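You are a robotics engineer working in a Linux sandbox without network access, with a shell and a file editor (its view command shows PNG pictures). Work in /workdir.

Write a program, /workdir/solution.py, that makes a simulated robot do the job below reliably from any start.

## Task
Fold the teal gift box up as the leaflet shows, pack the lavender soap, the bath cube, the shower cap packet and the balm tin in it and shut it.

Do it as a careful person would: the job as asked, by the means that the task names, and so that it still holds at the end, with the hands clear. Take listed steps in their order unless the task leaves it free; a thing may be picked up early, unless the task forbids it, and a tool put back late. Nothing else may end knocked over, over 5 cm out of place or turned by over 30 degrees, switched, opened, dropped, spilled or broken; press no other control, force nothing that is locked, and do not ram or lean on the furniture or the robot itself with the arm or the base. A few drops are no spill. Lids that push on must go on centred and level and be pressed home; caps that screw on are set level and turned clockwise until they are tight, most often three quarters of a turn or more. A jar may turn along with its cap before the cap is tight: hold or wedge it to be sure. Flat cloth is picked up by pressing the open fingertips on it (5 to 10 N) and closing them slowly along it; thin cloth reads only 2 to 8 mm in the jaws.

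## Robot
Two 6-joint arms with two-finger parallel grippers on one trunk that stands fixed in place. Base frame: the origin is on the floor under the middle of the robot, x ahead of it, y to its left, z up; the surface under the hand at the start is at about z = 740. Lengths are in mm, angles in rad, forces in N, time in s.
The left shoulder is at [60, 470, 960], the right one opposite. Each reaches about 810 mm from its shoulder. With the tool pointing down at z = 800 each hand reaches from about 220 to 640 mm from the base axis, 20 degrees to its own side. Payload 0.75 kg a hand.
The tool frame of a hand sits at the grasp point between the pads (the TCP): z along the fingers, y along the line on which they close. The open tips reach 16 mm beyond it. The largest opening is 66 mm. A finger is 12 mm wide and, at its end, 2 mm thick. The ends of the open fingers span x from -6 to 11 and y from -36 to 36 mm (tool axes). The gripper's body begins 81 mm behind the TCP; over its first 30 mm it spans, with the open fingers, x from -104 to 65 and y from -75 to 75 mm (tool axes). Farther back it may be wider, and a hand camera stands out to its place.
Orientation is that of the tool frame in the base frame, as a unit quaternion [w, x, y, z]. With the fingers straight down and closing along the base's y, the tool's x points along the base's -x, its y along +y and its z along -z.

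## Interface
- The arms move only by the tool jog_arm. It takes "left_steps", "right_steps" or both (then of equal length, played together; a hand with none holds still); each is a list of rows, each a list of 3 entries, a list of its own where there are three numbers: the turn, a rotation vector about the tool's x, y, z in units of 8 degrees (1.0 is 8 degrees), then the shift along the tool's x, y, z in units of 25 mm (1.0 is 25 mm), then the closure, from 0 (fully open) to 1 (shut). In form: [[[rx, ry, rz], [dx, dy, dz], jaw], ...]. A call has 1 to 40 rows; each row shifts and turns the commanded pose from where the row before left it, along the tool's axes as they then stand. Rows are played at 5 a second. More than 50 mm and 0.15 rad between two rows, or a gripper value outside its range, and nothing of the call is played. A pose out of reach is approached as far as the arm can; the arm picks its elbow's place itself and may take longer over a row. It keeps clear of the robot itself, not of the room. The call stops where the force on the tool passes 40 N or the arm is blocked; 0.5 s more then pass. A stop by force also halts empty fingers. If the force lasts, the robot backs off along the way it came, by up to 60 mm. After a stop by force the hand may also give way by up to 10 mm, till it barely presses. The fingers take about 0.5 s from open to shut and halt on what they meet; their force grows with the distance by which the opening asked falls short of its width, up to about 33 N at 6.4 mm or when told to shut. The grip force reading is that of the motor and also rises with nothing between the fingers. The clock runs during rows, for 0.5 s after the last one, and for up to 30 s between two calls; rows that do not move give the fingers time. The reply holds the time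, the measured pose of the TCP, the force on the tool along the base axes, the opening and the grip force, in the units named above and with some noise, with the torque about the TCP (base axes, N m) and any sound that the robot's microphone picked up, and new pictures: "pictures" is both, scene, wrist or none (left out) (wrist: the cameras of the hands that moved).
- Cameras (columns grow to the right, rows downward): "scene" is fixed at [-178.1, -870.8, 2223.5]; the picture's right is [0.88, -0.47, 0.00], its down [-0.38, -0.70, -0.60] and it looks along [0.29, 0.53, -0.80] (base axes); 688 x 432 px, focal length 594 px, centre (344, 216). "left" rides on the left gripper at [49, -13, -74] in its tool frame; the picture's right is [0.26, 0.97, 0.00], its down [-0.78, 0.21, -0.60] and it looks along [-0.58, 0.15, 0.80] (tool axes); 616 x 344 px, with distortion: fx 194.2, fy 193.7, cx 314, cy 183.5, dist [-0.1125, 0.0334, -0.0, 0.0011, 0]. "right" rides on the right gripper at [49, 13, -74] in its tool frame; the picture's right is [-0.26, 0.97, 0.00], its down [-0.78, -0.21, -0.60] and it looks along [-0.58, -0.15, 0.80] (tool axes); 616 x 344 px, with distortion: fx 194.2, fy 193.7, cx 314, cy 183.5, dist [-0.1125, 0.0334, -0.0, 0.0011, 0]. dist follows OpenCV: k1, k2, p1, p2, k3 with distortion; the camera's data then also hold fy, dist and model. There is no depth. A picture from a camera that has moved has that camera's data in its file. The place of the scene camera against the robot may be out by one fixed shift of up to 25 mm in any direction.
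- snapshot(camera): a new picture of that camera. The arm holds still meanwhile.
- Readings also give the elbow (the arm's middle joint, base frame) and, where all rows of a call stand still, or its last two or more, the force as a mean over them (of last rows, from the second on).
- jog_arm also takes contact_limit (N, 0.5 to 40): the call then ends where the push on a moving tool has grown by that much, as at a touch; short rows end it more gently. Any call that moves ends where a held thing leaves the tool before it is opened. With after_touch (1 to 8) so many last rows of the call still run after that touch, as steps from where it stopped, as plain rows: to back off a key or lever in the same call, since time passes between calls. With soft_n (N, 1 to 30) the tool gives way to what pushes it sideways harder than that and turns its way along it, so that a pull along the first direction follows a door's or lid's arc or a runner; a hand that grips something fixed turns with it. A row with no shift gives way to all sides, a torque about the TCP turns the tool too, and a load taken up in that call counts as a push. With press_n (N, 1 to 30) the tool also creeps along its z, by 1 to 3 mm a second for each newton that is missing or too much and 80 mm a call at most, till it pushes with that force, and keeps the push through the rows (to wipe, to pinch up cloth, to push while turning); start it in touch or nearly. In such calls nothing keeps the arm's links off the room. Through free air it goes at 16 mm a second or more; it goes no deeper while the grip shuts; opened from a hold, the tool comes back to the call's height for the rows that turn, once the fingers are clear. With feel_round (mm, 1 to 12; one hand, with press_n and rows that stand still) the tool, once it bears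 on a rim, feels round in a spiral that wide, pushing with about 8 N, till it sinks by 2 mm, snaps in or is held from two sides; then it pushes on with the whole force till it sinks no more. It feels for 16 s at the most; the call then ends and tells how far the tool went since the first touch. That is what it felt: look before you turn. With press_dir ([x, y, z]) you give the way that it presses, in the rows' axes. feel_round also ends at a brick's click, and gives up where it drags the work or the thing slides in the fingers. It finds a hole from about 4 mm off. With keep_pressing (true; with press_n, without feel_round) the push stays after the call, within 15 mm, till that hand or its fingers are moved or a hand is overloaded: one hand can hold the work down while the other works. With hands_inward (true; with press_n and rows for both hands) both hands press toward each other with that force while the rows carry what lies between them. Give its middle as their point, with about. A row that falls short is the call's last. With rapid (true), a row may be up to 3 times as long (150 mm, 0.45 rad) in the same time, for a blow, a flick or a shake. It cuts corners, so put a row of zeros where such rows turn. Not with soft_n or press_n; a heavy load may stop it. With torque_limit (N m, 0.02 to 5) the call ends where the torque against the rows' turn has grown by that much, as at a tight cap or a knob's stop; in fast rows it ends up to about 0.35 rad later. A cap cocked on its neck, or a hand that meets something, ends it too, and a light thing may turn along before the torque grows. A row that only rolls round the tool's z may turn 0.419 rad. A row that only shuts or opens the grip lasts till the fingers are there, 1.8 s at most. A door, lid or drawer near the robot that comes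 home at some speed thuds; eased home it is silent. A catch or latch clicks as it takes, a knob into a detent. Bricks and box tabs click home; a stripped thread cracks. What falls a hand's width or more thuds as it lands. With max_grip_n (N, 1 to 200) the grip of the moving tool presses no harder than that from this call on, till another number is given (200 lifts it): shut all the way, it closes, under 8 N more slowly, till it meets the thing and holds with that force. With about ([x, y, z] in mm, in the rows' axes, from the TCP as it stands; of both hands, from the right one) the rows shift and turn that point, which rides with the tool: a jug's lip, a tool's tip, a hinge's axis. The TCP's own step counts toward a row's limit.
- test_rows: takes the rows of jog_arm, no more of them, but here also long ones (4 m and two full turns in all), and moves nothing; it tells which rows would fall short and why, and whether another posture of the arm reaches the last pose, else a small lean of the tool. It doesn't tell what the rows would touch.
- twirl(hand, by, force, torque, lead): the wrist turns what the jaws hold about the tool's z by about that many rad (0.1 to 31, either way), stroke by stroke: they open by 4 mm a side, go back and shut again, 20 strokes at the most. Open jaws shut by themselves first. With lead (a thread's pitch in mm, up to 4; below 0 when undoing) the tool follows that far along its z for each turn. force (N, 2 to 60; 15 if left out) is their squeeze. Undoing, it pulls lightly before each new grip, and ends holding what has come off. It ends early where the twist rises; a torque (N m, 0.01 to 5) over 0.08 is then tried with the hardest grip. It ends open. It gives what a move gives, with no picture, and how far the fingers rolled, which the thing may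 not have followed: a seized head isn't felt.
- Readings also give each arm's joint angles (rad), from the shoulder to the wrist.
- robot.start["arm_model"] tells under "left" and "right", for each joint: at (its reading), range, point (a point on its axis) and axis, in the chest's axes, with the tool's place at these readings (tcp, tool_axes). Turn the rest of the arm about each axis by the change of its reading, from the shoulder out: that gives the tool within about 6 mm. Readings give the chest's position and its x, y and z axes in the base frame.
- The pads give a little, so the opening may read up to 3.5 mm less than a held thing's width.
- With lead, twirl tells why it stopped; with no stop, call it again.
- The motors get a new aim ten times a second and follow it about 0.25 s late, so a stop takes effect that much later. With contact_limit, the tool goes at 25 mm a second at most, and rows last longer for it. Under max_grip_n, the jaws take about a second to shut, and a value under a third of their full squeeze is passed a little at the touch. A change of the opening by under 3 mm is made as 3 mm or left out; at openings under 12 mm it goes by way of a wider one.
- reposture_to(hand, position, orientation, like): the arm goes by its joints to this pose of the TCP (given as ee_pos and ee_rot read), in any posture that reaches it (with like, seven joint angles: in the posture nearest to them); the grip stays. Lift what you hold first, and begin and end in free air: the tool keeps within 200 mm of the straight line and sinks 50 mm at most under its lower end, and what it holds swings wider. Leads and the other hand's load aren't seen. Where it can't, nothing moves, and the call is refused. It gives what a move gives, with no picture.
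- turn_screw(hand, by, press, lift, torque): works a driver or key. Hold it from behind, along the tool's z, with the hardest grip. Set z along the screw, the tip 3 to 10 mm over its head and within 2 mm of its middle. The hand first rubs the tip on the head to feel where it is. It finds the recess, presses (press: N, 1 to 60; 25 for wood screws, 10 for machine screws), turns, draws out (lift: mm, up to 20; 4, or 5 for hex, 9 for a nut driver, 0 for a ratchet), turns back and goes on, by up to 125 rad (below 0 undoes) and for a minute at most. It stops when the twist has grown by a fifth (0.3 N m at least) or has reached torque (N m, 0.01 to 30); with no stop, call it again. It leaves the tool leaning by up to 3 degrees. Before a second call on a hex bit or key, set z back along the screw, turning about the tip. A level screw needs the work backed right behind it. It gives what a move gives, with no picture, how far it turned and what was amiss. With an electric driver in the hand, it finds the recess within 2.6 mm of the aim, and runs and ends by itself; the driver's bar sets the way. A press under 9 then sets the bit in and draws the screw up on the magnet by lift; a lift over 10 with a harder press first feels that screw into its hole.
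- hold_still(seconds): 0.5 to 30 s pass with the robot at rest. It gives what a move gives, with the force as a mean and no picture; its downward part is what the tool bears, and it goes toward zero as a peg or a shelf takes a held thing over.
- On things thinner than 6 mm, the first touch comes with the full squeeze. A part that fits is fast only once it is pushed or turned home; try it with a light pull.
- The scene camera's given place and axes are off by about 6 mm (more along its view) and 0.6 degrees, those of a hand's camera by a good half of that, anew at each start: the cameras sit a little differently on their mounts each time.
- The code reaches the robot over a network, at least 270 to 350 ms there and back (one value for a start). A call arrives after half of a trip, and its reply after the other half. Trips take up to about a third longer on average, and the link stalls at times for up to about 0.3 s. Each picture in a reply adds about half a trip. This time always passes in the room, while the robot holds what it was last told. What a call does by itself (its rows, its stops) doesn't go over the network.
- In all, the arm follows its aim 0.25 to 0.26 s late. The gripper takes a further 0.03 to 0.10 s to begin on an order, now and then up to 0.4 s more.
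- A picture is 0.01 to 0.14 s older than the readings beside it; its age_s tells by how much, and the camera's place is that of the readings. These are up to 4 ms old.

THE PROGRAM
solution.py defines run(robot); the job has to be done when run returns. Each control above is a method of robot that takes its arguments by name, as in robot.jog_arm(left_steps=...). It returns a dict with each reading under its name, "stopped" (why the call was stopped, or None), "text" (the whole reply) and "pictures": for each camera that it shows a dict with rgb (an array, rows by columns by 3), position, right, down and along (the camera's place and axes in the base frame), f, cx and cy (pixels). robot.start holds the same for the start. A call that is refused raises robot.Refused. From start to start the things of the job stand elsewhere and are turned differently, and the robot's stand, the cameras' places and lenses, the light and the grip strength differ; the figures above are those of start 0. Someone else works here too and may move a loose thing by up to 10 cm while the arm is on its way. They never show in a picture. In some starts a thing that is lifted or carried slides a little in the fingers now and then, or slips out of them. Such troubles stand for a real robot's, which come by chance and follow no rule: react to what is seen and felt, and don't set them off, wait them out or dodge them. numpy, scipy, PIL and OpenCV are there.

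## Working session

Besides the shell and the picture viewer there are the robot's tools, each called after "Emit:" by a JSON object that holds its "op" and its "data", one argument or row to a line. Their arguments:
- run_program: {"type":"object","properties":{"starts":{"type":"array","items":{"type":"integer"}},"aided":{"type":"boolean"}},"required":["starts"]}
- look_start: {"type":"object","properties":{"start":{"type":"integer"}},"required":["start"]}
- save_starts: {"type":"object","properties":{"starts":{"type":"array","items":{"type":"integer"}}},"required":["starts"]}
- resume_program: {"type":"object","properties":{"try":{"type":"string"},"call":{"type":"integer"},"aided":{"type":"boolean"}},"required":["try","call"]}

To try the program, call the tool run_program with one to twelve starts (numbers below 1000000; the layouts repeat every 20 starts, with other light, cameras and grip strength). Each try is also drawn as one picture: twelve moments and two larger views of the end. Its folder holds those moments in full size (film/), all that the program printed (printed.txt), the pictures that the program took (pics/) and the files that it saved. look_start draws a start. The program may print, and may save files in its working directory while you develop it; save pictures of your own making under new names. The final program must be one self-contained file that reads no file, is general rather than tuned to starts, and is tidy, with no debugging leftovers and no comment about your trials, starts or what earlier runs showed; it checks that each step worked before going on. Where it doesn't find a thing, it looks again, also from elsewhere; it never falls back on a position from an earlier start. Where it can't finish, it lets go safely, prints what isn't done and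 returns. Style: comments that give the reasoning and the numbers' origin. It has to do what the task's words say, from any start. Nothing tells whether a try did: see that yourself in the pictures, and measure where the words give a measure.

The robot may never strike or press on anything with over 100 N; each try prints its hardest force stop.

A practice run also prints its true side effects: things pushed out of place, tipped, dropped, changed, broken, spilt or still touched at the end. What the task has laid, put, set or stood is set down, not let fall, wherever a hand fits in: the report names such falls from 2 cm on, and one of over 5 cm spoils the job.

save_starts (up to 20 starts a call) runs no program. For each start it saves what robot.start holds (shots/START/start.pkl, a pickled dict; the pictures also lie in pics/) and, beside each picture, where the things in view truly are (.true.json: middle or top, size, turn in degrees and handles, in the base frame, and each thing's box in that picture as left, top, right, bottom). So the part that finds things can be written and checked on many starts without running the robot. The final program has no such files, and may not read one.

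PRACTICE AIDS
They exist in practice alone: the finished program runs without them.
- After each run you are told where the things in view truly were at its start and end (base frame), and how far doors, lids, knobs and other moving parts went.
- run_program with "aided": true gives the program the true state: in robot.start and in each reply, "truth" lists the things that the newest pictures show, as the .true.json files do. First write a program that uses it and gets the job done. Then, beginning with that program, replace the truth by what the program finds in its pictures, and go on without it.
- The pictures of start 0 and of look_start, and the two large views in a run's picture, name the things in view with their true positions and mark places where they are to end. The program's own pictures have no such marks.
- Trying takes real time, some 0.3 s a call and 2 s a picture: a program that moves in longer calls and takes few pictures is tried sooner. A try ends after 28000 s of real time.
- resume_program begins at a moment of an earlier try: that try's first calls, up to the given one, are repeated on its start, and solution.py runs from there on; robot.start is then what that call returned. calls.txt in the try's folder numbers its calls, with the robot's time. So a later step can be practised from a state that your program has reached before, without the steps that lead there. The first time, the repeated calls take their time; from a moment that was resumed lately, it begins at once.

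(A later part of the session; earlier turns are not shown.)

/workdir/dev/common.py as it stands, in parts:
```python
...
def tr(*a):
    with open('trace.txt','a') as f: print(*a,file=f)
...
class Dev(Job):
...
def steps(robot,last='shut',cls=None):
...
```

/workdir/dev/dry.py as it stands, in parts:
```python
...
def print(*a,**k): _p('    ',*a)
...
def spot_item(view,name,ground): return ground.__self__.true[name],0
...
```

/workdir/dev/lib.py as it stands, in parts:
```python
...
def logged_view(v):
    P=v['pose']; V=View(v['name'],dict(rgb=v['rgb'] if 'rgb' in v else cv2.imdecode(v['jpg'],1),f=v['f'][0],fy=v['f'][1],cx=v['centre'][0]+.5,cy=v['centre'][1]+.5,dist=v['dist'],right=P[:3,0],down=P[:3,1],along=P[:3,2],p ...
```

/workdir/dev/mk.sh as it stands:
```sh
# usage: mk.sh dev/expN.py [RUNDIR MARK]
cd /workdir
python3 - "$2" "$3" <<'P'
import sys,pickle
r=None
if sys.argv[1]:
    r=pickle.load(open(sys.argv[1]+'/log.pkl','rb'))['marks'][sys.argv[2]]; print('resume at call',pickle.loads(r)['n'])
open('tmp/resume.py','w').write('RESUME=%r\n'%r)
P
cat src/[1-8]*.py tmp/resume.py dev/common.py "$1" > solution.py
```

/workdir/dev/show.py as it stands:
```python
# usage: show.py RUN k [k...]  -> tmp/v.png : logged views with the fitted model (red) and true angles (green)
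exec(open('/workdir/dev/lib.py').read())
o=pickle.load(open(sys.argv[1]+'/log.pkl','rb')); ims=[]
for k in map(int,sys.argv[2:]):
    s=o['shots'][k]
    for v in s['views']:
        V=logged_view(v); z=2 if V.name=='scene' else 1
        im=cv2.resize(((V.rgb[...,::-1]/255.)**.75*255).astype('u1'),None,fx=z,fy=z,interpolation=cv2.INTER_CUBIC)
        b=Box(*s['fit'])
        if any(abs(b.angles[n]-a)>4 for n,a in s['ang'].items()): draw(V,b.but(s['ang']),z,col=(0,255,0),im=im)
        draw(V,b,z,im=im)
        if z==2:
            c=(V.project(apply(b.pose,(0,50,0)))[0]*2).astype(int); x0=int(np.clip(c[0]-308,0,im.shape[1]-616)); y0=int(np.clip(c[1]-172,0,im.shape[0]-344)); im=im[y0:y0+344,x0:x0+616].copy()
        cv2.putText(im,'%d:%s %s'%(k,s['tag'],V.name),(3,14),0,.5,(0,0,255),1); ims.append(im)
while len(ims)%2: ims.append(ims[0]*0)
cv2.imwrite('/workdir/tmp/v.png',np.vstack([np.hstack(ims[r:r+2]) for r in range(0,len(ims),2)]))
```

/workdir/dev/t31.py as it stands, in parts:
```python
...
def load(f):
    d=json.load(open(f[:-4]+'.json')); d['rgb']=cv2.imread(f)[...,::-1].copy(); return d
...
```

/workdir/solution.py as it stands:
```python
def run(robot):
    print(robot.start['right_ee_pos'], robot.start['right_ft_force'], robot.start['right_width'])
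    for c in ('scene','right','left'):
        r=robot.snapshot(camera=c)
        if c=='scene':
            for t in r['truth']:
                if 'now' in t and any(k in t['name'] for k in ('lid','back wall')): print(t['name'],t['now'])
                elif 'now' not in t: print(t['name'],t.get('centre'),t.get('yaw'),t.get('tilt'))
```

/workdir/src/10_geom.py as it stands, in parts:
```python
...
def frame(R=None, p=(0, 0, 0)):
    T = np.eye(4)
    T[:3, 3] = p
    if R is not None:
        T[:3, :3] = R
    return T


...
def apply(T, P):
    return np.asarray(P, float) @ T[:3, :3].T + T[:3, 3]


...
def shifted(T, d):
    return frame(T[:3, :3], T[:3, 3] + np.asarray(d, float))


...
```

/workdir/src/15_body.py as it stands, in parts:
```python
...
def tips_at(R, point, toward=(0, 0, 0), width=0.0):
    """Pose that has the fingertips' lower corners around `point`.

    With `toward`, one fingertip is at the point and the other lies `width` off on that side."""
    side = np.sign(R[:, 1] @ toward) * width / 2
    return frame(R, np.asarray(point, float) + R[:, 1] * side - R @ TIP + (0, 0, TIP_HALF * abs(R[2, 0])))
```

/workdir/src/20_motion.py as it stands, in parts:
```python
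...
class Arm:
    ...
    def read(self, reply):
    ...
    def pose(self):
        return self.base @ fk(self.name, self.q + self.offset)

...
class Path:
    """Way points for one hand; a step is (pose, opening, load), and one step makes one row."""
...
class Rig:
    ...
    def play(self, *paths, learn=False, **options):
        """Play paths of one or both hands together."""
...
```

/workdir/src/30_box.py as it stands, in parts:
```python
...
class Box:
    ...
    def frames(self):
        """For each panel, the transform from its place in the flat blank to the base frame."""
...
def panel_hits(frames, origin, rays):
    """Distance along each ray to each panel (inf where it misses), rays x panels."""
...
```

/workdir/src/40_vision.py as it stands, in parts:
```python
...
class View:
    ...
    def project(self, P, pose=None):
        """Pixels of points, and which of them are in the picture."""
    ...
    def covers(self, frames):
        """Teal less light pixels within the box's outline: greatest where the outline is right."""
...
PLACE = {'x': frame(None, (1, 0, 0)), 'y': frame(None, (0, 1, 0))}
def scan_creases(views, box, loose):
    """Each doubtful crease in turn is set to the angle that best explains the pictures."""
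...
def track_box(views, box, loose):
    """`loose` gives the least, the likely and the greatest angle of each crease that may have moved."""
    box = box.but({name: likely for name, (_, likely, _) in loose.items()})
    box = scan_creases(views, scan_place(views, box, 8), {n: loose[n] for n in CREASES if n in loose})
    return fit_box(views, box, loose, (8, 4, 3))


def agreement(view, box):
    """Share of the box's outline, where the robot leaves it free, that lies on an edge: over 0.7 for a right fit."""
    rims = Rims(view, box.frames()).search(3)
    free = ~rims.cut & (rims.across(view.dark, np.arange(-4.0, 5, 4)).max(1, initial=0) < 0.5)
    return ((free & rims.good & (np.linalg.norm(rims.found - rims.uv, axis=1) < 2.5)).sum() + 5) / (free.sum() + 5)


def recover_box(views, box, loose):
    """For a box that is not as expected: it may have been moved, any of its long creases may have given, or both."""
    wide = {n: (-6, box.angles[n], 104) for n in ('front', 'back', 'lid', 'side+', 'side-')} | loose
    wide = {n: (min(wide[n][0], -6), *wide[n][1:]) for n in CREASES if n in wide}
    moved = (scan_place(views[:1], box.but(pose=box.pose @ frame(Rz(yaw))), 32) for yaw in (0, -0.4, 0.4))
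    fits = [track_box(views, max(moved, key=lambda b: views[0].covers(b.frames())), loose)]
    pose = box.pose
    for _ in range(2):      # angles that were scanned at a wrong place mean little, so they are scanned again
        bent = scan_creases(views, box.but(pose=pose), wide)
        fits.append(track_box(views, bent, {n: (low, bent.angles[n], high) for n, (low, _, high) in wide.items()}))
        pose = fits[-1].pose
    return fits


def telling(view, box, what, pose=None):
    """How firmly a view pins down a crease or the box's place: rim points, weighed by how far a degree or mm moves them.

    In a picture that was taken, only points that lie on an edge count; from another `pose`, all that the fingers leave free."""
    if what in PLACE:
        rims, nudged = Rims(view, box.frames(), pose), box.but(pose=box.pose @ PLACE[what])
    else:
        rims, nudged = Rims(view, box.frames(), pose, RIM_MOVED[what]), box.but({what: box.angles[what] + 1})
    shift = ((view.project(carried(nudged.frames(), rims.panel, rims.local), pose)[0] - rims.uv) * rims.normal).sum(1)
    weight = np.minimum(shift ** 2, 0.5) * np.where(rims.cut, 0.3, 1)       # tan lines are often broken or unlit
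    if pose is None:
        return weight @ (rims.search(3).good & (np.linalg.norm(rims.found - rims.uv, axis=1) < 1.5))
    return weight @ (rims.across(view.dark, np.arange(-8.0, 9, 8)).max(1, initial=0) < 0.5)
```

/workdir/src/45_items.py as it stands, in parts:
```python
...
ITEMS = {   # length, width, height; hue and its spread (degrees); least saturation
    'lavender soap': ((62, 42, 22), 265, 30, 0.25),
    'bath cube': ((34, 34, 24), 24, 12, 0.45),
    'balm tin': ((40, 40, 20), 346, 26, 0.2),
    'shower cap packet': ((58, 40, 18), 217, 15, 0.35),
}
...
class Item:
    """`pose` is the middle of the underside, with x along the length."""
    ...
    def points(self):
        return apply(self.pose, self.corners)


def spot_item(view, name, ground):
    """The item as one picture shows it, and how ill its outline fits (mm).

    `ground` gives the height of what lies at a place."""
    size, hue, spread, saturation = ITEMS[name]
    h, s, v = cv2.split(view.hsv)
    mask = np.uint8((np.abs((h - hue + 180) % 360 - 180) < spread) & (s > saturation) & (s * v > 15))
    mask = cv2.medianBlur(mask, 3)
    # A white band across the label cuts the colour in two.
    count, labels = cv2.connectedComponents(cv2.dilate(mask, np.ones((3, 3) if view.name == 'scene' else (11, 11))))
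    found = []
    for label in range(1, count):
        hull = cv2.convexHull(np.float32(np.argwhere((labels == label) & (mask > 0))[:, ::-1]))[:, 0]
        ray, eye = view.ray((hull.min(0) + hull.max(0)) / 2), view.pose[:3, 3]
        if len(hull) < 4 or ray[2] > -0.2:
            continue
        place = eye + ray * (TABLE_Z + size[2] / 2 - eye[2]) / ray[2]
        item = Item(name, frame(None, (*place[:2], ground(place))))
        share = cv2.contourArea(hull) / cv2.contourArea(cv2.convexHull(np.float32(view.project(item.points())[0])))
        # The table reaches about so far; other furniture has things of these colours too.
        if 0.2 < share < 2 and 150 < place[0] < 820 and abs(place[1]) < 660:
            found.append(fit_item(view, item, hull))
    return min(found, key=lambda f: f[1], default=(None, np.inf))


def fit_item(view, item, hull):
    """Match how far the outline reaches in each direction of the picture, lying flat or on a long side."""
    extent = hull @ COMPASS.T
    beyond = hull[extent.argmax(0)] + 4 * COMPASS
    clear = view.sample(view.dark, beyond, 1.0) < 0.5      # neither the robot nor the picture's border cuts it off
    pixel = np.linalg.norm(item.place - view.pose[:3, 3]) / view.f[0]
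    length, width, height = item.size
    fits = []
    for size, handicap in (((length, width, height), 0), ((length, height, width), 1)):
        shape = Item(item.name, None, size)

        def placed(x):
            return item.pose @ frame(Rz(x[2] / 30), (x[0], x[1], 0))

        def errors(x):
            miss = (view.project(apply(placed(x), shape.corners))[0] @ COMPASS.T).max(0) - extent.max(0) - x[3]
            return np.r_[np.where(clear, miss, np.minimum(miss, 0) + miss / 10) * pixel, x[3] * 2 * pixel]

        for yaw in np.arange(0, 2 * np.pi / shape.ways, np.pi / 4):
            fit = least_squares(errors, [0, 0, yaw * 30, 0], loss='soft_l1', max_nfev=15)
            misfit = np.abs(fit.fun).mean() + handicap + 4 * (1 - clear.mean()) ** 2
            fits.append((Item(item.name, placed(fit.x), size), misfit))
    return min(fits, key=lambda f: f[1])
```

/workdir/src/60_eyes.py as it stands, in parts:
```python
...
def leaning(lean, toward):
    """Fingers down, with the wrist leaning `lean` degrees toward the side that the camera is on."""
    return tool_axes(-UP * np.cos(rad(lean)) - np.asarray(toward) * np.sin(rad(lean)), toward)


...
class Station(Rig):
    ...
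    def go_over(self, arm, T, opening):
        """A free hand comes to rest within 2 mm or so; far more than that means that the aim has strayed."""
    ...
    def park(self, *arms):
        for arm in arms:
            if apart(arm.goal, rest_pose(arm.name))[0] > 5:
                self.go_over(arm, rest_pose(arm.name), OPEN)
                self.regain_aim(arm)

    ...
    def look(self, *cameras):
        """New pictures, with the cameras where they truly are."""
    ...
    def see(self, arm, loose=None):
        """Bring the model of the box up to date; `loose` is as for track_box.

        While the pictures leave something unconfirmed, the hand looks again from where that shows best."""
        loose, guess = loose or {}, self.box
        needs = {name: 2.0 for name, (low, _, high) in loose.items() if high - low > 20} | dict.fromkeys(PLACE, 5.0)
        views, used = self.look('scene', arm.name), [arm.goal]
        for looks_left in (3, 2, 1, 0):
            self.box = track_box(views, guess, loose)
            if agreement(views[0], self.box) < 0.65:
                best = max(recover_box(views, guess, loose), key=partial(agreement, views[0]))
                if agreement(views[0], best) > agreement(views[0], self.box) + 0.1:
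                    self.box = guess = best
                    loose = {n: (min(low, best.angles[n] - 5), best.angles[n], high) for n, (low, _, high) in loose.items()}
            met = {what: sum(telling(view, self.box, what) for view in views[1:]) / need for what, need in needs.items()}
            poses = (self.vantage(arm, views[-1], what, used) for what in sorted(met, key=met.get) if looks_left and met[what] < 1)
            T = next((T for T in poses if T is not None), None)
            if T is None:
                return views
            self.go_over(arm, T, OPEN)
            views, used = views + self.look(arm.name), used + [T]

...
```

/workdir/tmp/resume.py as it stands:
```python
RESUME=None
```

```bash
cd /workdir; python3 - <<'E'
p='src/40_vision.py'; s=open(p).read()
old=s[s.index("    fits = [track_box(views, max(moved"):s.index("def telling")]
new='''    moved = track_box(views, max(moved, key=lambda b: views[0].covers(b.frames())), loose)
    bent = box
    for _ in range(2):      # angles that were scanned at a wrong place mean little, so they are scanned again
        bent = scan_creases(views, box.but(pose=bent.pose), wide)
        bent = track_box(views, bent, {n: (low, bent.angles[n], high) for n, (low, _, high) in wide.items()})
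    return moved, bent


'''
s=s.replace(old,new)
open(p,'w').write(s)
p='src/60_eyes.py'; s=open(p).read()
old=s[s.index("        loose, guess = loose or {}, self.box"):s.index("            poses = (self.vantage")]
new='''        loose, guess = loose or {}, self.box
        views, used = self.look('scene', arm.name), [arm.goal]
        for looks_left in (3, 2, 1, 0):
            self.box = track_box(views, guess, loose)
            if agreement(views[0], self.box) < 0.65:
                best = max(recover_box(views, guess, loose), key=partial(agreement, views[0]))
                if agreement(views[0], best) > agreement(views[0], self.box) + 0.1:
                    loose = {n: (-6, 0, 104) for n in CREASES if abs(best.angles[n] - guess.angles[n]) > 6} | loose
                    loose = {n: (min(low, best.angles[n] - 5), best.angles[n], high) for n, (low, _, high) in loose.items()}
                    self.box = guess = best
            needs = {name: 2.0 for name, (low, _, high) in loose.items() if high - low > 20} | dict.fromkeys(PLACE, 5.0)
            met = {what: sum(telling(view, self.box, what) for view in views[1:]) / need for what, need in needs.items()}
'''
s=s.replace(old,new)
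open(p,'w').write(s)
E
sed -n '/def see/,/def search/p' src/60_eyes.py; cat dev/e62.py; cat dev/dall.sh
```

```text
    def see(self, arm, loose=None):
        """Bring the model of the box up to date; `loose` is as for track_box.

        While the pictures leave something unconfirmed, the hand looks again from where that shows best."""
        loose, guess = loose or {}, self.box
        views, used = self.look('scene', arm.name), [arm.goal]
        for looks_left in (3, 2, 1, 0):
            self.box = track_box(views, guess, loose)
            if agreement(views[0], self.box) < 0.65:
                best = max(recover_box(views, guess, loose), key=partial(agreement, views[0]))
                if agreement(views[0], best) > agreement(views[0], self.box) + 0.1:
                    loose = {n: (-6, 0, 104) for n in CREASES if abs(best.angles[n] - guess.angles[n]) > 6} | loose
                    loose = {n: (min(low, best.angles[n] - 5), best.angles[n], high) for n, (low, _, high) in loose.items()}
                    self.box = guess = best
            needs = {name: 2.0 for name, (low, _, high) in loose.items() if high - low > 20} | dict.fromkeys(PLACE, 5.0)
            met = {what: sum(telling(view, self.box, what) for view in views[1:]) / need for what, need in needs.items()}
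            poses = (self.vantage(arm, views[-1], what, used) for what in sorted(met, key=met.get) if looks_left and met[what] < 1)
            T = next((T for T in poses if T is not None), None)
            if T is None:
                return views
            self.go_over(arm, T, OPEN)
            views, used = views + self.look(arm.name), used + [T]

    def search(self):
SLIP={'bath cube':0.72,'shower cap packet':0.60,'balm tin':0.68}
class E(Dev):
    def low_course(S,arm,item,grasp,start,goal):
        c=Dev.low_course(S,arm,item,grasp,start,goal)
        if item.name in SLIP:
            S.play(Path(arm).through(c[:int(len(c)*SLIP.pop(item.name))],80).to(opening=66,rows=1).wait(3))
            S.play(Path(arm).to(opening=0,rows=1)); tr('   DROP',item.name,apply(inv(S.box.pose),arm.pose[:3,3]))
            arm.goal=arm.pose; arm.forget_aim(); raise Stopped('left the tool')
        return c
def run(robot): steps(robot,'shut',E)
cd /workdir
(python3 dev/dry.py 0,1,2,3,4,5,6,7,8,9 $1 > tmp/d1.txt 2>&1 &  python3 dev/dry.py 10,11,12,13,14,15,16,17,18,19 $1 > tmp/d2.txt 2>&1; wait); cat tmp/d1.txt tmp/d2.txt | uniq | cut -c1-260
```

```bash
cd /workdir; cat > dev/e70.py <<'E'
SHOVE={'shower cap packet':70}
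class E(Dev):
    def low_course(S,arm,item,grasp,start,goal):
        c=Dev.low_course(S,arm,item,grasp,start,goal)
        if item.name in SHOVE:
            # carry too low for a while, so that the item pushes the flap along
            d=SHOVE.pop(item.name); k=int(np.argmax([T[2,3] for T in c])); top=c[k][2,3]; low=[shifted(T,UP*(top-55-T[2,3])) for T in c[k:k+3+d//14]]
            tr('   SHOVE'); return c[:k]+low+[shifted(T,UP*(top-T[2,3])) for T in c[k+2+d//14:k+12+d//14]]+c[k+12+d//14:]
        return c
def run(robot): steps(robot,'shut',E)
E
sh dev/mk.sh dev/e70.py runs/065_start406 flap
```

```text
resume at call 452
```

Emit:
{"op": "resume_program", "data": {
  "try": "065_start406",
  "call": 452,
  "aided": true
}}

```text
start 406: the program ran to its end; ended at 1831 s after 106 calls; force stops 0; side effects: none; picture: runs/067_start406/film.png
truly, at the start (base frame, mm): teal gift box middle [438.0, 40.0, 741.0], turned 154.0 degrees; lavender soap middle [570.0, 424.0, 751.0], turned 150.0 degrees; teal gift box inside top [438.0, 39.0, 742.0], turned 154.0 degrees; bath cube middle [426.0, -335.0, 752.0], turned 83.0 degrees; shower cap packet middle [689.0, -149.0, 749.0], turned 41.0 degrees; balm tin middle [380.0, 306.0, 750.0], turned -169.0 degrees; teal gift box right front ear middle [375.0, 189.0, 741.0], turned to -0.0 degrees (shut 90.0, open 0.0); teal gift box inner wall middle [509.0, 186.0, 741.0], turned to -0.0 degrees (shut 90.0, open 0.0); teal gift box wall top middle [497.0, 161.0, 741.0], turned to -0.0 degrees (shut 90.0, open 0.0); teal gift box front wall middle [484.0, 135.0, 741.0], turned to -0.0 degrees (shut 90.0, open 0.0); teal gift box right side middle [328.0, 93.0, 741.0], turned to 0.0 degrees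 (shut 90.0, open 0.0); teal gift box right lid wing middle [245.0, -101.0, 741.0], turned to 0.0 degrees (shut 90.0, open 0.0); teal gift box right back ear middle [283.0, -2.0, 741.0], turned to 0.0 degrees (shut 90.0, open 0.0); teal gift box lid middle [348.0, -147.0, 741.0], turned to 0.0 degrees (shut 90.0, open 0.0); teal gift box back wall middle [392.0, -55.0, 741.0], turned to -0.0 degrees (shut 90.0, open 0.0); teal gift box lid flap middle [305.0, -235.0, 741.0], turned to 0.0 degrees (shut 90.0, open 0.0)
truly, at the end (base frame, mm): teal gift box middle [392.0, 60.0, 741.0], turned -174.0 degrees; teal gift box wall top middle [383.0, 137.0, 793.0], turned to 84.0 degrees (shut 90.0, open 0.0); teal gift box front wall middle [383.0, 139.0, 767.0], turned to 89.5 degrees (shut 90.0, open 0.0); teal gift box lid flap middle [384.0, 131.0, 774.0], turned to 88.8 degrees (shut 90.0, open 0.0); teal gift box inner wall middle [383.0, 134.0, 768.0], turned to 95.2 degrees (shut 90.0, open 0.0); teal gift box right lid wing middle [303.0, 49.0, 775.0], turned to 98.1 degrees (shut 90.0, open 0.0); teal gift box lid middle [392.0, 55.0, 795.0], turned to 90.9 degrees (shut 90.0, open 0.0); teal gift box right side middle [296.0, 50.0, 767.0], turned to 89.2 degrees (shut 90.0, open 0.0); teal gift box left side middle [487.0, 71.0, 767.0], turned to 89.2 degrees (shut 90.0, open 0.0); teal gift box back wall middle [400.0, -20.0, 767.0], turned to 87.8 degrees (shut 90.0, open 0.0)
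truly, parts that move: teal gift box right front ear turns from 90 (shut) to 0 (open) degrees: -0 at the start, -34.3 to 146.9 on the way, 89.6 at the end; teal gift box inner wall turns from 90 (shut) to 0 (open) degrees: -0 at the start, -0 to 134.8 on the way, 95.2 at the end; teal gift box wall top turns from 90 (shut) to 0 (open) degrees: -0 at the start, -0.2 to 87.7 on the way, 84 at the end; teal gift box front wall turns from 90 (shut) to 0 (open) degrees: -0 at the start, -0.2 to 90.5 on the way, 89.5 at the end; teal gift box right side turns from 90 (shut) to 0 (open) degrees: 0 at the start, 0 to 151.7 on the way, 89.2 at the end; teal gift box right lid wing turns from 90 (shut) to 0 (open) degrees: 0 at the start, -0.1 to 172 on the way, 98.1 at the end; teal gift box right back ear turns from 90 (shut) to 0 (open) degrees: 0 at the start, -34.3 to 156.8 on the way, 91.4 at the end; teal gift box lid turns from 90 (shut) to 0 (open) degrees: 0 at the start, -2.1 to 91 on the way, 90.9 at the end
done
```

```bash
cd /workdir; cut -c1-200 runs/067_start406/trace.txt
```

```text
   #0 spot soap left [572. 426. 740.] m0.8  err [2.1 2.5] 0
   #1 spot soap left [572. 426. 740.] m0.6  err [1.7 2.2] 0
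[471]#2 v3 393,61,179 
   #3 spot soap left [429.  31. 742.] m1.0  err [4.2 1.1] 2
   #4 spot cube right [ 539. -450.  740.] m0.7  err [5.7 1.8] 2
   #5 spot cube right [ 539. -450.  740.] m0.6  err [5.8 2.1] -0
[488]#6 v2 392,59,179 
   #7 spot cube right [360.  97. 742.] m1.3  err [3.2 4.8] 2
   #8 spot tin left [408. 510. 740.] m0.4  err [2.1 1.1] -8
   #9 spot tin left [408. 510. 740.] m0.3  err [1.9 1.1] -1
[508]#10 v3 397,58,-180 !off [3.6 0.8] tilt 0 
   #11 spot tin left [429.  80. 742.] m0.9  err [ 6.4 -6.6] 14
   #12 spot cap right [ 524. -556.  740.] m1.0  err [5.5 1.7] 0
   #13 spot cap right [ 524. -556.  740.] m0.7  err [5.6 1.7] 0
   SHOVE
[523]#14 v2 397,57,-180 !off [4.2 0.2] tilt 0 
   #15 spot cap right [359.  24. 742.] m0.7  err [3.3 1.2] -0
== mark pack call 524 t 1689.7
[536]#16 v3 395,60,-173 !off [3.3 1.7] tilt 0 lid:47 back:91 flap:80
[553]#17 v3 396,62,-173 !off [3.7 1.7] tilt 0 lid:87(!91) back:89 flap:87
== mark shut call 554 t 1824.6
```

```bash
cd /workdir; cat > dev/e70.py <<'E'
SHOVE={'bath cube':(70,25),'shower cap packet':(45,-50)}
class E(Dev):
    def hover(S,name,goals):
        if name in SHOVE:
            d,x=SHOVE.pop(name); arm=S.back; S.park(S.front)
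            p=apply(S.box.frames()['flap'],(x,292,0)); R=leaning(20,S.backward); T=tips_at(R,p+S.backward*25)
            S.go_over(arm,T,0); S.play(Path(arm).by(-S.backward*(25+d),40).by(S.backward*(30+d))); tr('   SHOVE')
        return Dev.hover(S,name,goals)
def run(robot): steps(robot,'shut',E)
E
sh dev/mk.sh dev/e70.py runs/065_start406 flap
```

```text
resume at call 452
```

Emit:
{"op": "resume_program", "data": {
  "try": "065_start406",
  "call": 452,
  "aided": true
}}

```text
start 406: the program ran to its end; ended at 1800 s after 94 calls; force stops 0; side effects: none; picture: runs/068_start406/film.png
truly, at the start (base frame, mm): teal gift box middle [438.0, 40.0, 741.0], turned 154.0 degrees; lavender soap middle [570.0, 424.0, 751.0], turned 150.0 degrees; teal gift box inside top [438.0, 39.0, 742.0], turned 154.0 degrees; bath cube middle [426.0, -335.0, 752.0], turned 83.0 degrees; shower cap packet middle [689.0, -149.0, 749.0], turned 41.0 degrees; balm tin middle [380.0, 306.0, 750.0], turned -169.0 degrees; teal gift box right front ear middle [375.0, 189.0, 741.0], turned to -0.0 degrees (shut 90.0, open 0.0); teal gift box inner wall middle [509.0, 186.0, 741.0], turned to -0.0 degrees (shut 90.0, open 0.0); teal gift box wall top middle [497.0, 161.0, 741.0], turned to -0.0 degrees (shut 90.0, open 0.0); teal gift box front wall middle [484.0, 135.0, 741.0], turned to -0.0 degrees (shut 90.0, open 0.0); teal gift box right side middle [328.0, 93.0, 741.0], turned to 0.0 degrees (shut 90.0, open 0.0); teal gift box right lid wing middle [245.0, -101.0, 741.0], turned to 0.0 degrees (shut 90.0, open 0.0); teal gift box right back ear middle [283.0, -2.0, 741.0], turned to 0.0 degrees (shut 90.0, open 0.0); teal gift box lid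 middle [348.0, -147.0, 741.0], turned to 0.0 degrees (shut 90.0, open 0.0); teal gift box back wall middle [392.0, -55.0, 741.0], turned to -0.0 degrees (shut 90.0, open 0.0); teal gift box lid flap middle [305.0, -235.0, 741.0], turned to 0.0 degrees (shut 90.0, open 0.0)
truly, at the end (base frame, mm): shower cap packet middle [518.0, -558.0, 749.0], turned -2.0 degrees; teal gift box wall top middle [377.0, 134.0, 793.0], turned to 82.8 degrees (shut 90.0, open 0.0); teal gift box front wall middle [377.0, 136.0, 767.0], turned to 89.5 degrees (shut 90.0, open 0.0); teal gift box inner wall middle [378.0, 131.0, 768.0], turned to 96.4 degrees (shut 90.0, open 0.0); teal gift box lid middle [388.0, 54.0, 793.0], turned to 89.5 degrees (shut 90.0, open 0.0); teal gift box right lid wing middle [297.0, 46.0, 772.0], turned to 93.5 degrees (shut 90.0, open 0.0); teal gift box right side middle [293.0, 44.0, 767.0], turned to 90.8 degrees (shut 90.0, open 0.0); teal gift box left side middle [483.0, 70.0, 767.0], turned to 89.3 degrees (shut 90.0, open 0.0); teal gift box back wall middle [398.0, -22.0, 767.0], turned to 90.8 degrees (shut 90.0, open 0.0)
truly, parts that move: teal gift box right front ear turns from 90 (shut) to 0 (open) degrees: -0 at the start, -0 to 89.6 on the way, 89.6 at the end; teal gift box inner wall turns from 90 (shut) to 0 (open) degrees: -0 at the start, -0 to 96.4 on the way, 96.4 at the end; teal gift box wall top turns from 90 (shut) to 0 (open) degrees: -0 at the start, -0 to 85.6 on the way, 82.8 at the end; teal gift box front wall turns from 90 (shut) to 0 (open) degrees: -0 at the start, -0 to 89.6 on the way, 89.5 at the end; teal gift box right side turns from 90 (shut) to 0 (open) degrees: 0 at the start, 0 to 90.8 on the way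, 90.8 at the end; teal gift box right lid wing turns from 90 (shut) to 0 (open) degrees: 0 at the start, 0 to 98.6 on the way, 93.5 at the end; teal gift box right back ear turns from 90 (shut) to 0 (open) degrees: 0 at the start, 0 to 157 on the way, 124.7 at the end; teal gift box lid turns from 90 (shut) to 0 (open) degrees: 0 at the start, -1.4 to 89.5 on the way, 89.5 at the end
done
```

```bash
cd /workdir; cut -c1-200 runs/068_start406/trace.txt
```

```text
   #0 spot soap left [572. 427. 740.] m0.7  err [1.8 2.5] 1
   #1 spot soap left [572. 426. 740.] m0.6  err [1.8 2.3] 0
[468]#2 v3 392,61,179 !off [3.2 0.4] tilt 0 
   #3 spot soap left [429.  34. 742.] m0.8  err [4.3 0.8] 2
   SHOVE
   #4 spot cube right [ 539. -450.  740.] m0.8  err [6.2 1.5] -1
   #5 spot cube right [ 539. -450.  740.] m0.7  err [5.9 2. ] -1
[485]#6 v2 418,123,162 !off [ 5.5 -4.8] tilt 0 ear_b+:94(!139)
   #7 spot cube right [358.  93. 742.] m0.9  err [3.1 2.8] 2
   #8 spot soap scene [445. 109. 742.] m2.9  err [ 6.4 19. ] -84
   #9 spot tin left [409. 511. 740.] m0.6  err [2.6 2.1] -5
   #10 spot cap left
   #11 spot cap right [430.  89. 742.] m3.4  err [-87.6 646.9] 79
   #12 spot tin left [408. 510. 740.] m0.4  err [2.2 1.3] -12
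   #13 spot tin left [408. 510. 740.] m0.3  err [1.7 1.1] -5
[504]#14 v3 415,126,162 !off [ 3.1 -2. ] tilt 0 ear_b+:94(!127)
   #15 spot tin left [395. 162. 742.] m0.6  err [3.5 0.4] 10
== mark pack call 505 t 1631.4
[510]#16 v2 393,58,-179 !off [ 4.7 -0.1] tilt 0 ear_b+:94(!127)
[522]#17 v3 391,57,-172 !off [4.5 0.4] tilt 0 lid:49 back:91 flap:78 ear_b+:94(!126)
[541]#18 v4 392,59,-172 !off [4.6 2.2] tilt 0 lid:86(!90) back:91 flap:88(!91) ear_b+:94(!125) ear_b-:93(!104)
== mark shut call 542 t 1794.4
```

```bash
cd /workdir; python3 dev/show.py runs/068_start406 8 10 11 14
```

```text
(no output)
```

View /workdir/tmp/v.png

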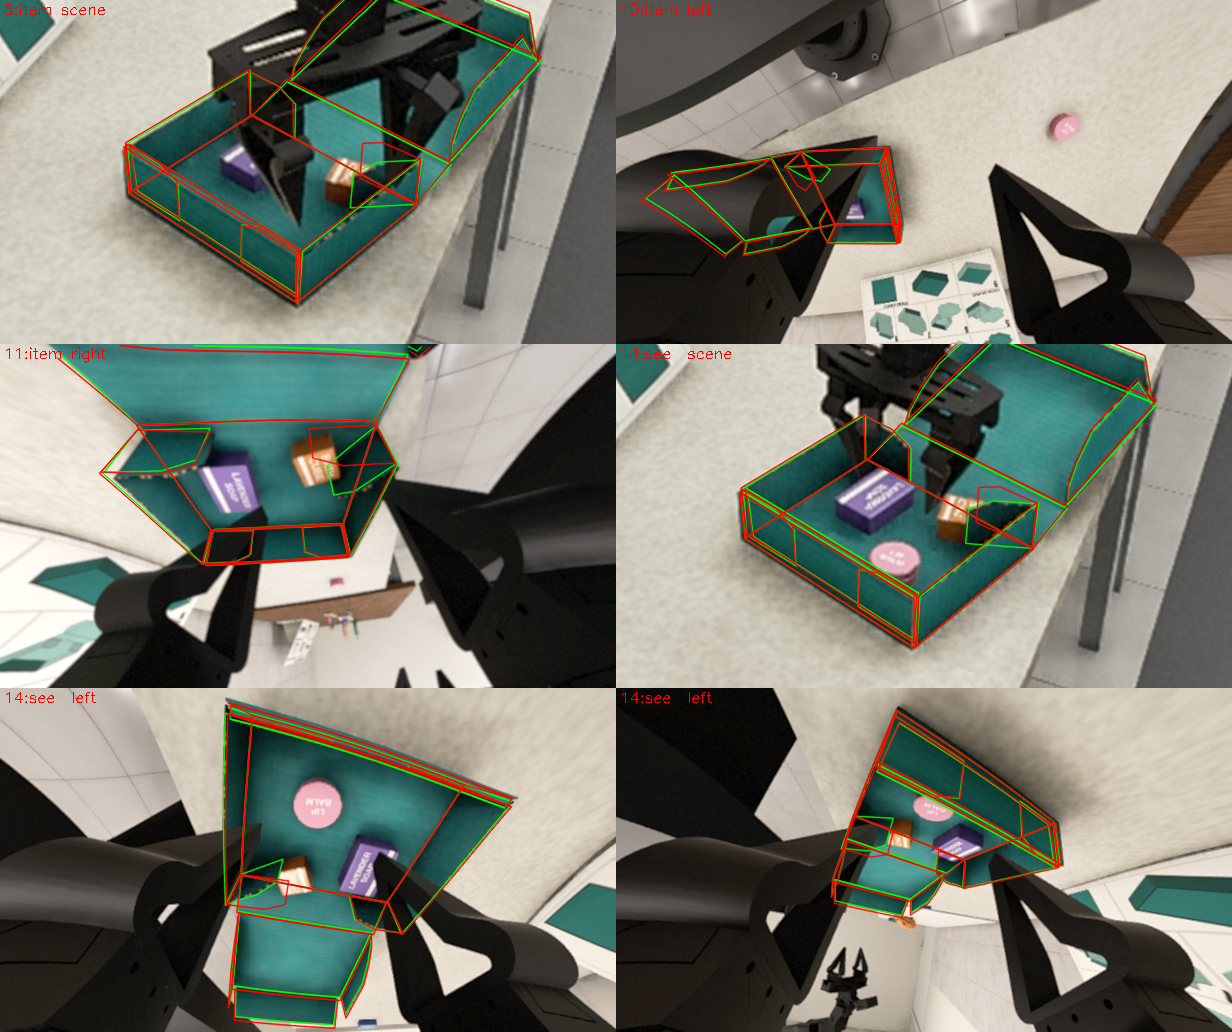

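```bash
cd /workdir; cat > dev/t43.py <<'E'
exec(open('dev/lib.py').read())
import os
rows=[]
runs=sorted(glob.glob('runs/06[15]_*'))+['runs/067_start406','runs/068_start406']
for run in runs:
    if not os.path.exists(run+'/log.pkl'): continue
    L=pickle.load(open(run+'/log.pkl','rb'))
    for k,s in enumerate(L['shots']):
        if s['tag']!='item': continue
        V=logged_view(s['views'][0]); box=Box(*s['fit'])
        def ground(place):
            hits = panel_hits(box.frames(), np.r_[place[:2], TABLE_Z + 300], -np.array([[0,0,1.]]))[0]
            return min(TABLE_Z + 300 + CARD / 2 - hits[np.isfinite(hits)], default=TABLE_Z)
        for name in ITEMS:
            size, hue, spread, saturation = ITEMS[name]
            h, sa, v = cv2.split(V.hsv)
            mask = np.uint8((np.abs((h - hue + 180) % 360 - 180) < spread) & (sa > saturation) & (sa * v > 15))
            mask = cv2.medianBlur(mask, 3)
            count, labels = cv2.connectedComponents(cv2.dilate(mask, np.ones((3, 3) if V.name == 'scene' else (11, 11))))
            for label in range(1,count):
                px=np.argwhere((labels == label) & (mask > 0))
                hull = cv2.convexHull(np.float32(px[:, ::-1]))[:, 0]
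                ray, eye = V.ray((hull.min(0) + hull.max(0)) / 2), V.pose[:3, 3]
                if len(hull) < 4 or ray[2] > -0.2: continue
                place = eye + ray * (TABLE_Z + size[2] / 2 - eye[2]) / ray[2]
                item = Item(name, frame(None, (*place[:2], ground(place))))
                full=cv2.contourArea(cv2.convexHull(np.float32(V.project(item.points())[0])))
                share = cv2.contourArea(hull) / full
                if 0.2 < share < 2 and 150 < place[0] < 820 and abs(place[1]) < 660:
                    t=s['truth'].get(name); d=np.linalg.norm(place[:2]-t['centre'][:2]) if t else 999
                    rows.append((run,k,name,V.name,len(px)/cv2.contourArea(hull),len(px)/full,share,d))
pickle.dump(rows,open('tmp/fill.pkl','wb'))
for name in ITEMS:
  for cam in (0,1):
    R=[r for r in rows if r[2]==name and (r[3]=='scene')==cam]
    tp=np.array([r[4] for r in R if r[7]<35]); fp=sorted((round(r[4],2),r[0][5:],r[1]) for r in R if r[7]>=35)
    print(name,'scene' if cam else 'hand',len(tp),np.percentile(tp,[0,1,5,25,50]).round(2).tolist() if len(tp) else '', 'FP',len(fp),fp[-6:])
E
python3 dev/t43.py
```

```text
lavender soap hand 176 [0.31, 0.44, 0.54, 0.64, 0.68] FP 0 []
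lavender soap scene 44 [0.64, 0.64, 0.64, 0.69, 0.71] FP 0 []
bath cube hand 171 [0.53, 0.57, 0.63, 0.7, 0.75] FP 33 [(0.99, '061_start364', 12), (1.0, '061_start364', 13), (1.01, '061_start322', 9), (1.07, '061_start364', 54), (1.08, '065_start599', 56), (1.23, '061_start322', 4)]
bath cube scene 46 [0.74, 0.76, 0.79, 0.83, 1.03] FP 1 [(1.02, '061_start364', 18)]
balm tin hand 171 [0.81, 0.84, 0.9, 0.95, 0.98] FP 0 []
balm tin scene 46 [0.87, 0.87, 0.87, 0.96, 0.98] FP 0 []
shower cap packet hand 200 [0.53, 0.54, 0.59, 0.63, 0.66] FP 8 [(0.05, '061_start301', 59), (0.05, '068_start406', 15), (0.07, '061_start364', 68), (0.07, '061_start448', 50), (0.07, '065_start576', 63), (0.14, '068_start406', 11)]
shower cap packet scene 49 [0.69, 0.69, 0.69, 0.75, 0.76] FP 0 []
```

```bash
cd /workdir; python3 - <<'E'
import pickle
R=pickle.load(open('tmp/fill.pkl','rb'))
for r in R:
    if r[7]>=35 : print(r[0][5:],r[1],r[2][:9],r[3],*[round(x,2) for x in r[4:]])
E
```

```text
061_start301 59 shower ca right 0.05 0.03 0.47 527.0
061_start301 67 shower ca right 0.03 0.01 0.27 61.74
061_start322 4 bath cube right 1.23 0.32 0.26 1107.91
061_start322 9 bath cube left 1.01 1.89 1.86 1167.43
061_start322 10 bath cube left 0.94 1.03 1.1 1163.1
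061_start364 12 bath cube left 0.99 1.54 1.55 920.08
061_start364 13 bath cube left 1.0 1.51 1.51 924.33
061_start364 18 bath cube scene 1.02 1.9 1.85 1039.47
061_start364 54 bath cube left 0.98 1.2 1.22 1183.54
061_start364 54 bath cube left 1.07 0.26 0.24 1262.39
061_start364 68 shower ca right 0.07 0.02 0.27 67.85
061_start427 4 bath cube right 0.12 0.17 1.41 441.17
061_start427 4 bath cube right 0.13 0.04 0.28 518.67
061_start427 4 bath cube right 0.29 0.15 0.51 415.53
061_start427 4 bath cube right 0.43 0.12 0.29 541.5
061_start427 11 bath cube right 0.17 0.1 0.6 349.3
061_start427 11 bath cube right 0.1 0.05 0.51 425.52
061_start427 14 bath cube right 0.22 0.1 0.45 170.21
061_start427 14 bath cube right 0.09 0.03 0.32 170.99
061_start427 14 bath cube right 0.42 0.81 1.93 41.25
061_start427 61 bath cube right 0.16 0.16 1.0 348.01
061_start448 50 shower ca right 0.07 0.06 0.76 585.9
061_start448 58 shower ca right 0.04 0.05 1.07 75.15
065_start406 96 bath cube left 0.32 0.44 1.38 40.37
065_start406 97 bath cube left 0.31 0.44 1.4 40.64
065_start406 102 bath cube left 0.31 0.43 1.39 42.01
065_start406 103 bath cube left 0.32 0.44 1.38 41.24
065_start406 108 bath cube left 0.31 0.44 1.4 40.82
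065_start406 109 bath cube left 0.32 0.44 1.4 40.64
065_start406 114 bath cube left 0.31 0.42 1.39 40.89
065_start406 115 bath cube left 0.31 0.43 1.4 41.72
065_start555 39 bath cube left 0.3 0.07 0.23 561.12
065_start555 41 bath cube right 0.77 0.15 0.2 310.4
065_start555 42 bath cube right 0.81 0.24 0.29 55.46
065_start555 42 bath cube right 0.45 0.11 0.24 307.4
065_start555 45 bath cube left 0.08 0.15 1.91 231.01
065_start555 46 bath cube left 0.27 0.11 0.39 299.98
065_start576 63 shower ca right 0.07 0.02 0.24 64.81
065_start599 55 bath cube left 0.31 0.09 0.28 590.96
065_start599 56 bath cube right 1.08 0.24 0.22 405.99
068_start406 11 shower ca right 0.14 0.03 0.24 650.24
068_start406 15 shower ca left 0.05 0.01 0.28 662.98
```

```bash
cd /workdir; cat > dev/t44.py <<'E'
exec(open('dev/lib.py').read())
ims=[]
for run,k in (('061_start322',9),('061_start322',10),('061_start364',12),('061_start364',18),('061_start427',14),('065_start555',42),('065_start406',96),('065_start599',56)):
    s=pickle.load(open('runs/'+run+'/log.pkl','rb'))['shots'][k]; V=logged_view(s['views'][0]); box=Box(*s['fit'])
    size, hue, spread, saturation = ITEMS['bath cube']; h, sa, v = cv2.split(V.hsv)
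    mask = cv2.medianBlur(np.uint8((np.abs((h - hue + 180) % 360 - 180) < spread) & (sa > saturation) & (sa * v > 15)),3)
    im=V.rgb[...,::-1].copy(); cs,_=cv2.findContours(mask,cv2.RETR_LIST,cv2.CHAIN_APPROX_NONE); cv2.drawContours(im,cs,-1,(0,255,0),1)
    it,m=spot_item(V,'bath cube',lambda p:740.); print(run,k,it and it.place,m,s['truth'].get('bath cube',{}).get('centre'))
    cv2.putText(im,'%s %d'%(run,k),(3,14),0,.5,(0,0,255),1); ims.append(cv2.resize(im,(616,344)))
cv2.imwrite('tmp/v.png',np.vstack([np.hstack(ims[r:r+2]) for r in range(0,len(ims),2)]))
E
python3 dev/t44.py
```

```text
061_start322 9 [769.2 629.  740. ] 11.882852140229971 [596.0, -532.0, 752.0]
061_start322 10 [759.2 615.9 740. ] 10.772658163401978 [596.0, -532.0, 752.0]
061_start364 12 [268.3 655.7 740. ] 8.231330395610843 [229.0, -271.0, 752.0]
061_start364 18 [ 276.6 -355.   740. ] 0.5134138419520166 [274.0, -353.0, 752.0]
061_start427 14 [ 487.9 -377.1  740. ] 3.8988578459059418 [643.0, -429.0, 752.0]
065_start555 42 [ 630.4 -438.8  740. ] 0.5555133918038676 [627.0, -447.0, 752.0]
065_start406 96 [312.  295.9 740. ] 16.056219329769817 [348.0, 280.0, 752.0]
065_start599 56 [ 520.8 -555.   740. ] 0.7901664262387627 [528.0, -549.0, 752.0]
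```

View /workdir/tmp/v.png

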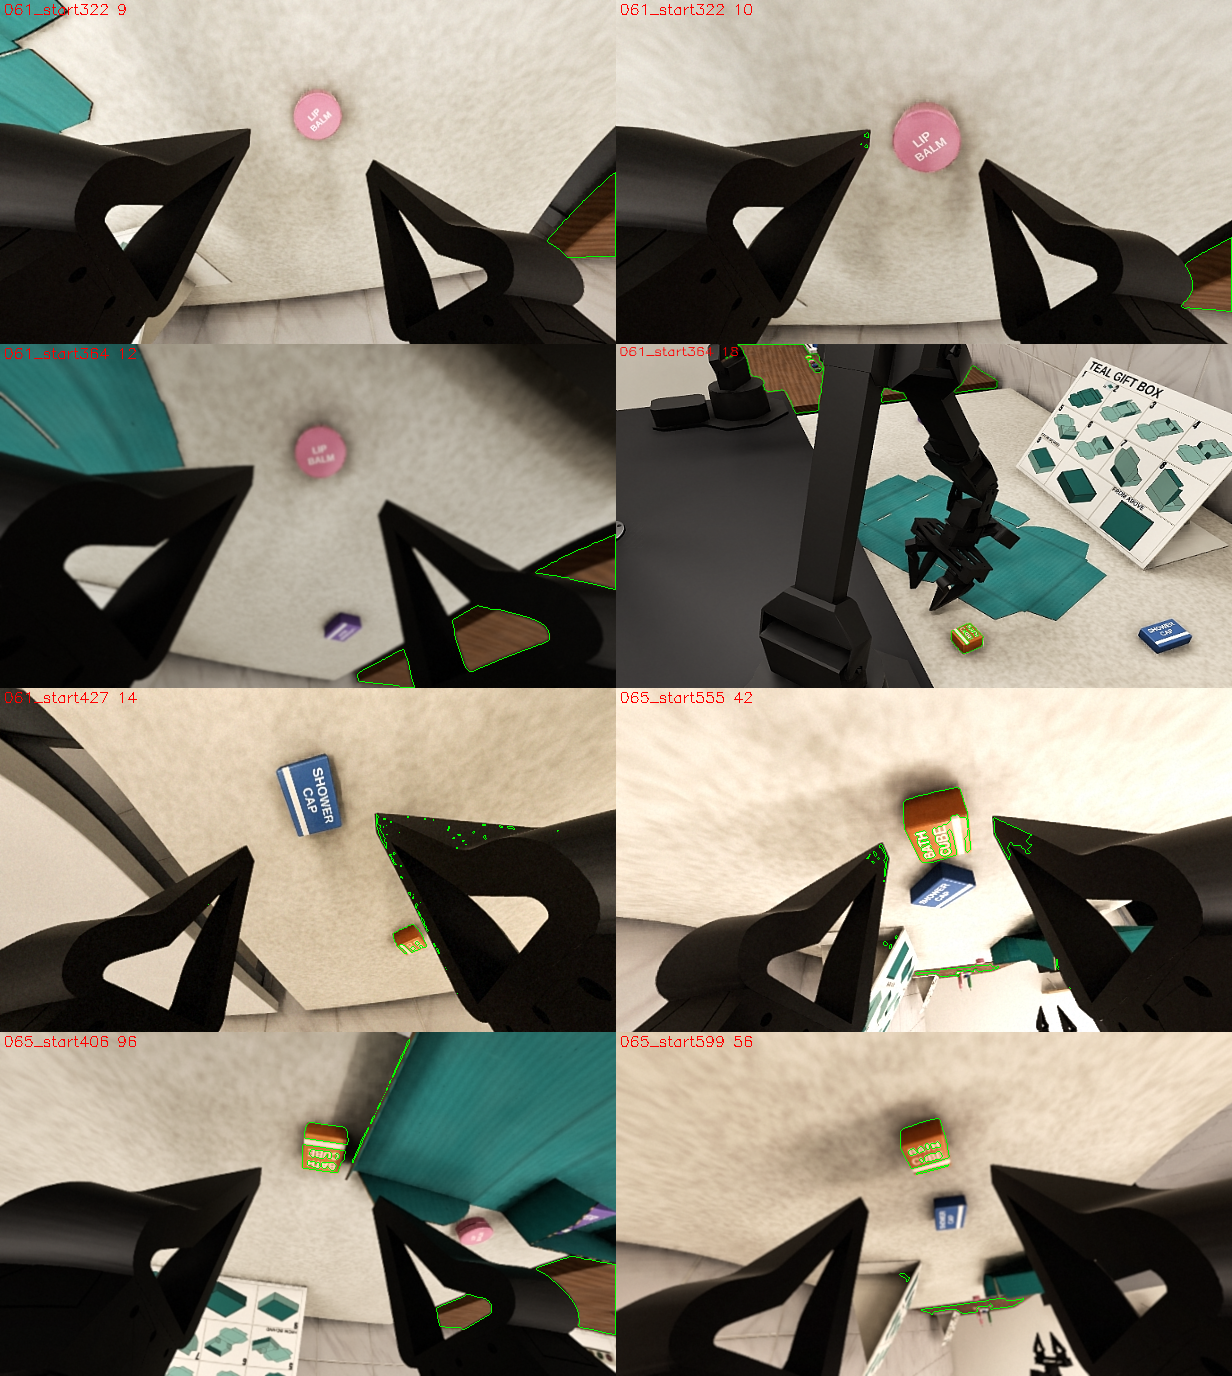

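```bash
cd /workdir; cat > dev/t45.py <<'E'
exec(open('dev/lib.py').read())
import os,inspect
src=open('src/45_items.py').read(); src=src[src.index('def spot_item'):src.index('def fit_item')]
def variant(op):
    s=src.replace("mask = cv2.medianBlur(mask, 3)",op).replace("if 0.2 < share < 2 and","if 0.2 < share < 2 and ((labels == label) & (mask > 0)).sum() > .25*cv2.contourArea(hull) and")
    g=dict(globals()); exec(s,g); return g['spot_item']
VAR=[spot_item,variant("mask = cv2.medianBlur(mask, 3)"),variant("mask = cv2.medianBlur(mask, 3 if view.name=='scene' else 5)"),variant("mask = cv2.medianBlur(mask, 3); mask=mask if view.name=='scene' else cv2.morphologyEx(mask,cv2.MORPH_OPEN,np.ones((3,3)))")]
runs=(sorted(glob.glob('runs/06[15]_*'))+['runs/067_start406','runs/068_start406'])[int(sys.argv[1])::2]; rows=[]
for run in runs:
    if not os.path.exists(run+'/log.pkl'): continue
    L=pickle.load(open(run+'/log.pkl','rb'))
    for k,s in enumerate(L['shots']):
        if s['tag']!='item': continue
        V=logged_view(s['views'][0]); box=Box(*s['fit']); F=box.frames()
        def ground(place):
            hits = panel_hits(F, np.r_[place[:2], TABLE_Z + 300], -np.array([[0,0,1.]]))[0]
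            return min(TABLE_Z + 300 + CARD / 2 - hits[np.isfinite(hits)], default=TABLE_Z)
        for name in ITEMS:
            t=s['truth'].get(name); out=[]
            for f in VAR:
                it,m=f(V,name,ground); out.append((m,np.linalg.norm(it.place[:2]-t['centre'][:2]) if t and it else 999))
            rows.append((run,k,name,V.name,name==s['item'],out))
pickle.dump(rows,open('tmp/var%s.pkl'%sys.argv[1],'wb'))
E
(timeout 560 python3 dev/t45.py 0 & timeout 560 python3 dev/t45.py 1; wait); python3 - <<'E'
import pickle,numpy as np
R=sum((pickle.load(open('tmp/var%d.pkl'%i,'rb')) for i in (0,1)),[])
for i in range(4):
    A=np.array([r[5][i] for r in R]); own=np.array([r[4] for r in R])
    ok=A[:,0]<3.5
    print(i,'found',ok.sum(),'own',(ok&own).sum(),'own<2.5',((A[:,0]<2.5)&own).sum(),'median misfit',np.median(A[ok&own,0]).round(2),'err',np.percentile(A[ok&own,1],[50,90,99]).round(1),'wrong',[(r[0][5:],r[1],r[2][:6],r[3],round(r[5][i][0],1),round(r[5][i][1])) for r in R if r[5][i][0]<3.5 and r[5][i][1]>25])
E
```

```text
0 found 880 own 449 own<2.5 422 median misfit 0.72 err [ 5.5 10.3 16. ] wrong [('061_start448', 50, 'shower', 'right', np.float64(3.3), 596), ('065_start555', 4, 'bath c', 'left', np.float64(2.7), 31), ('068_start406', 11, 'shower', 'right', np.float64(3.4), 653)]
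1 found 878 own 448 own<2.5 422 median misfit 0.72 err [ 5.5 10.3 15.6] wrong [('065_start555', 4, 'bath c', 'left', np.float64(2.7), 31)]
2 found 880 own 456 own<2.5 427 median misfit 0.83 err [ 5.5 10.1 15.5] wrong [('065_start555', 4, 'bath c', 'left', np.float64(2.8), 38)]
3 found 881 own 456 own<2.5 432 median misfit 0.78 err [ 5.4 10.1 15.8] wrong [('061_start322', 44, 'bath c', 'left', np.float64(2.1), 25), ('065_start555', 4, 'bath c', 'left', np.float64(2.7), 31)]
```

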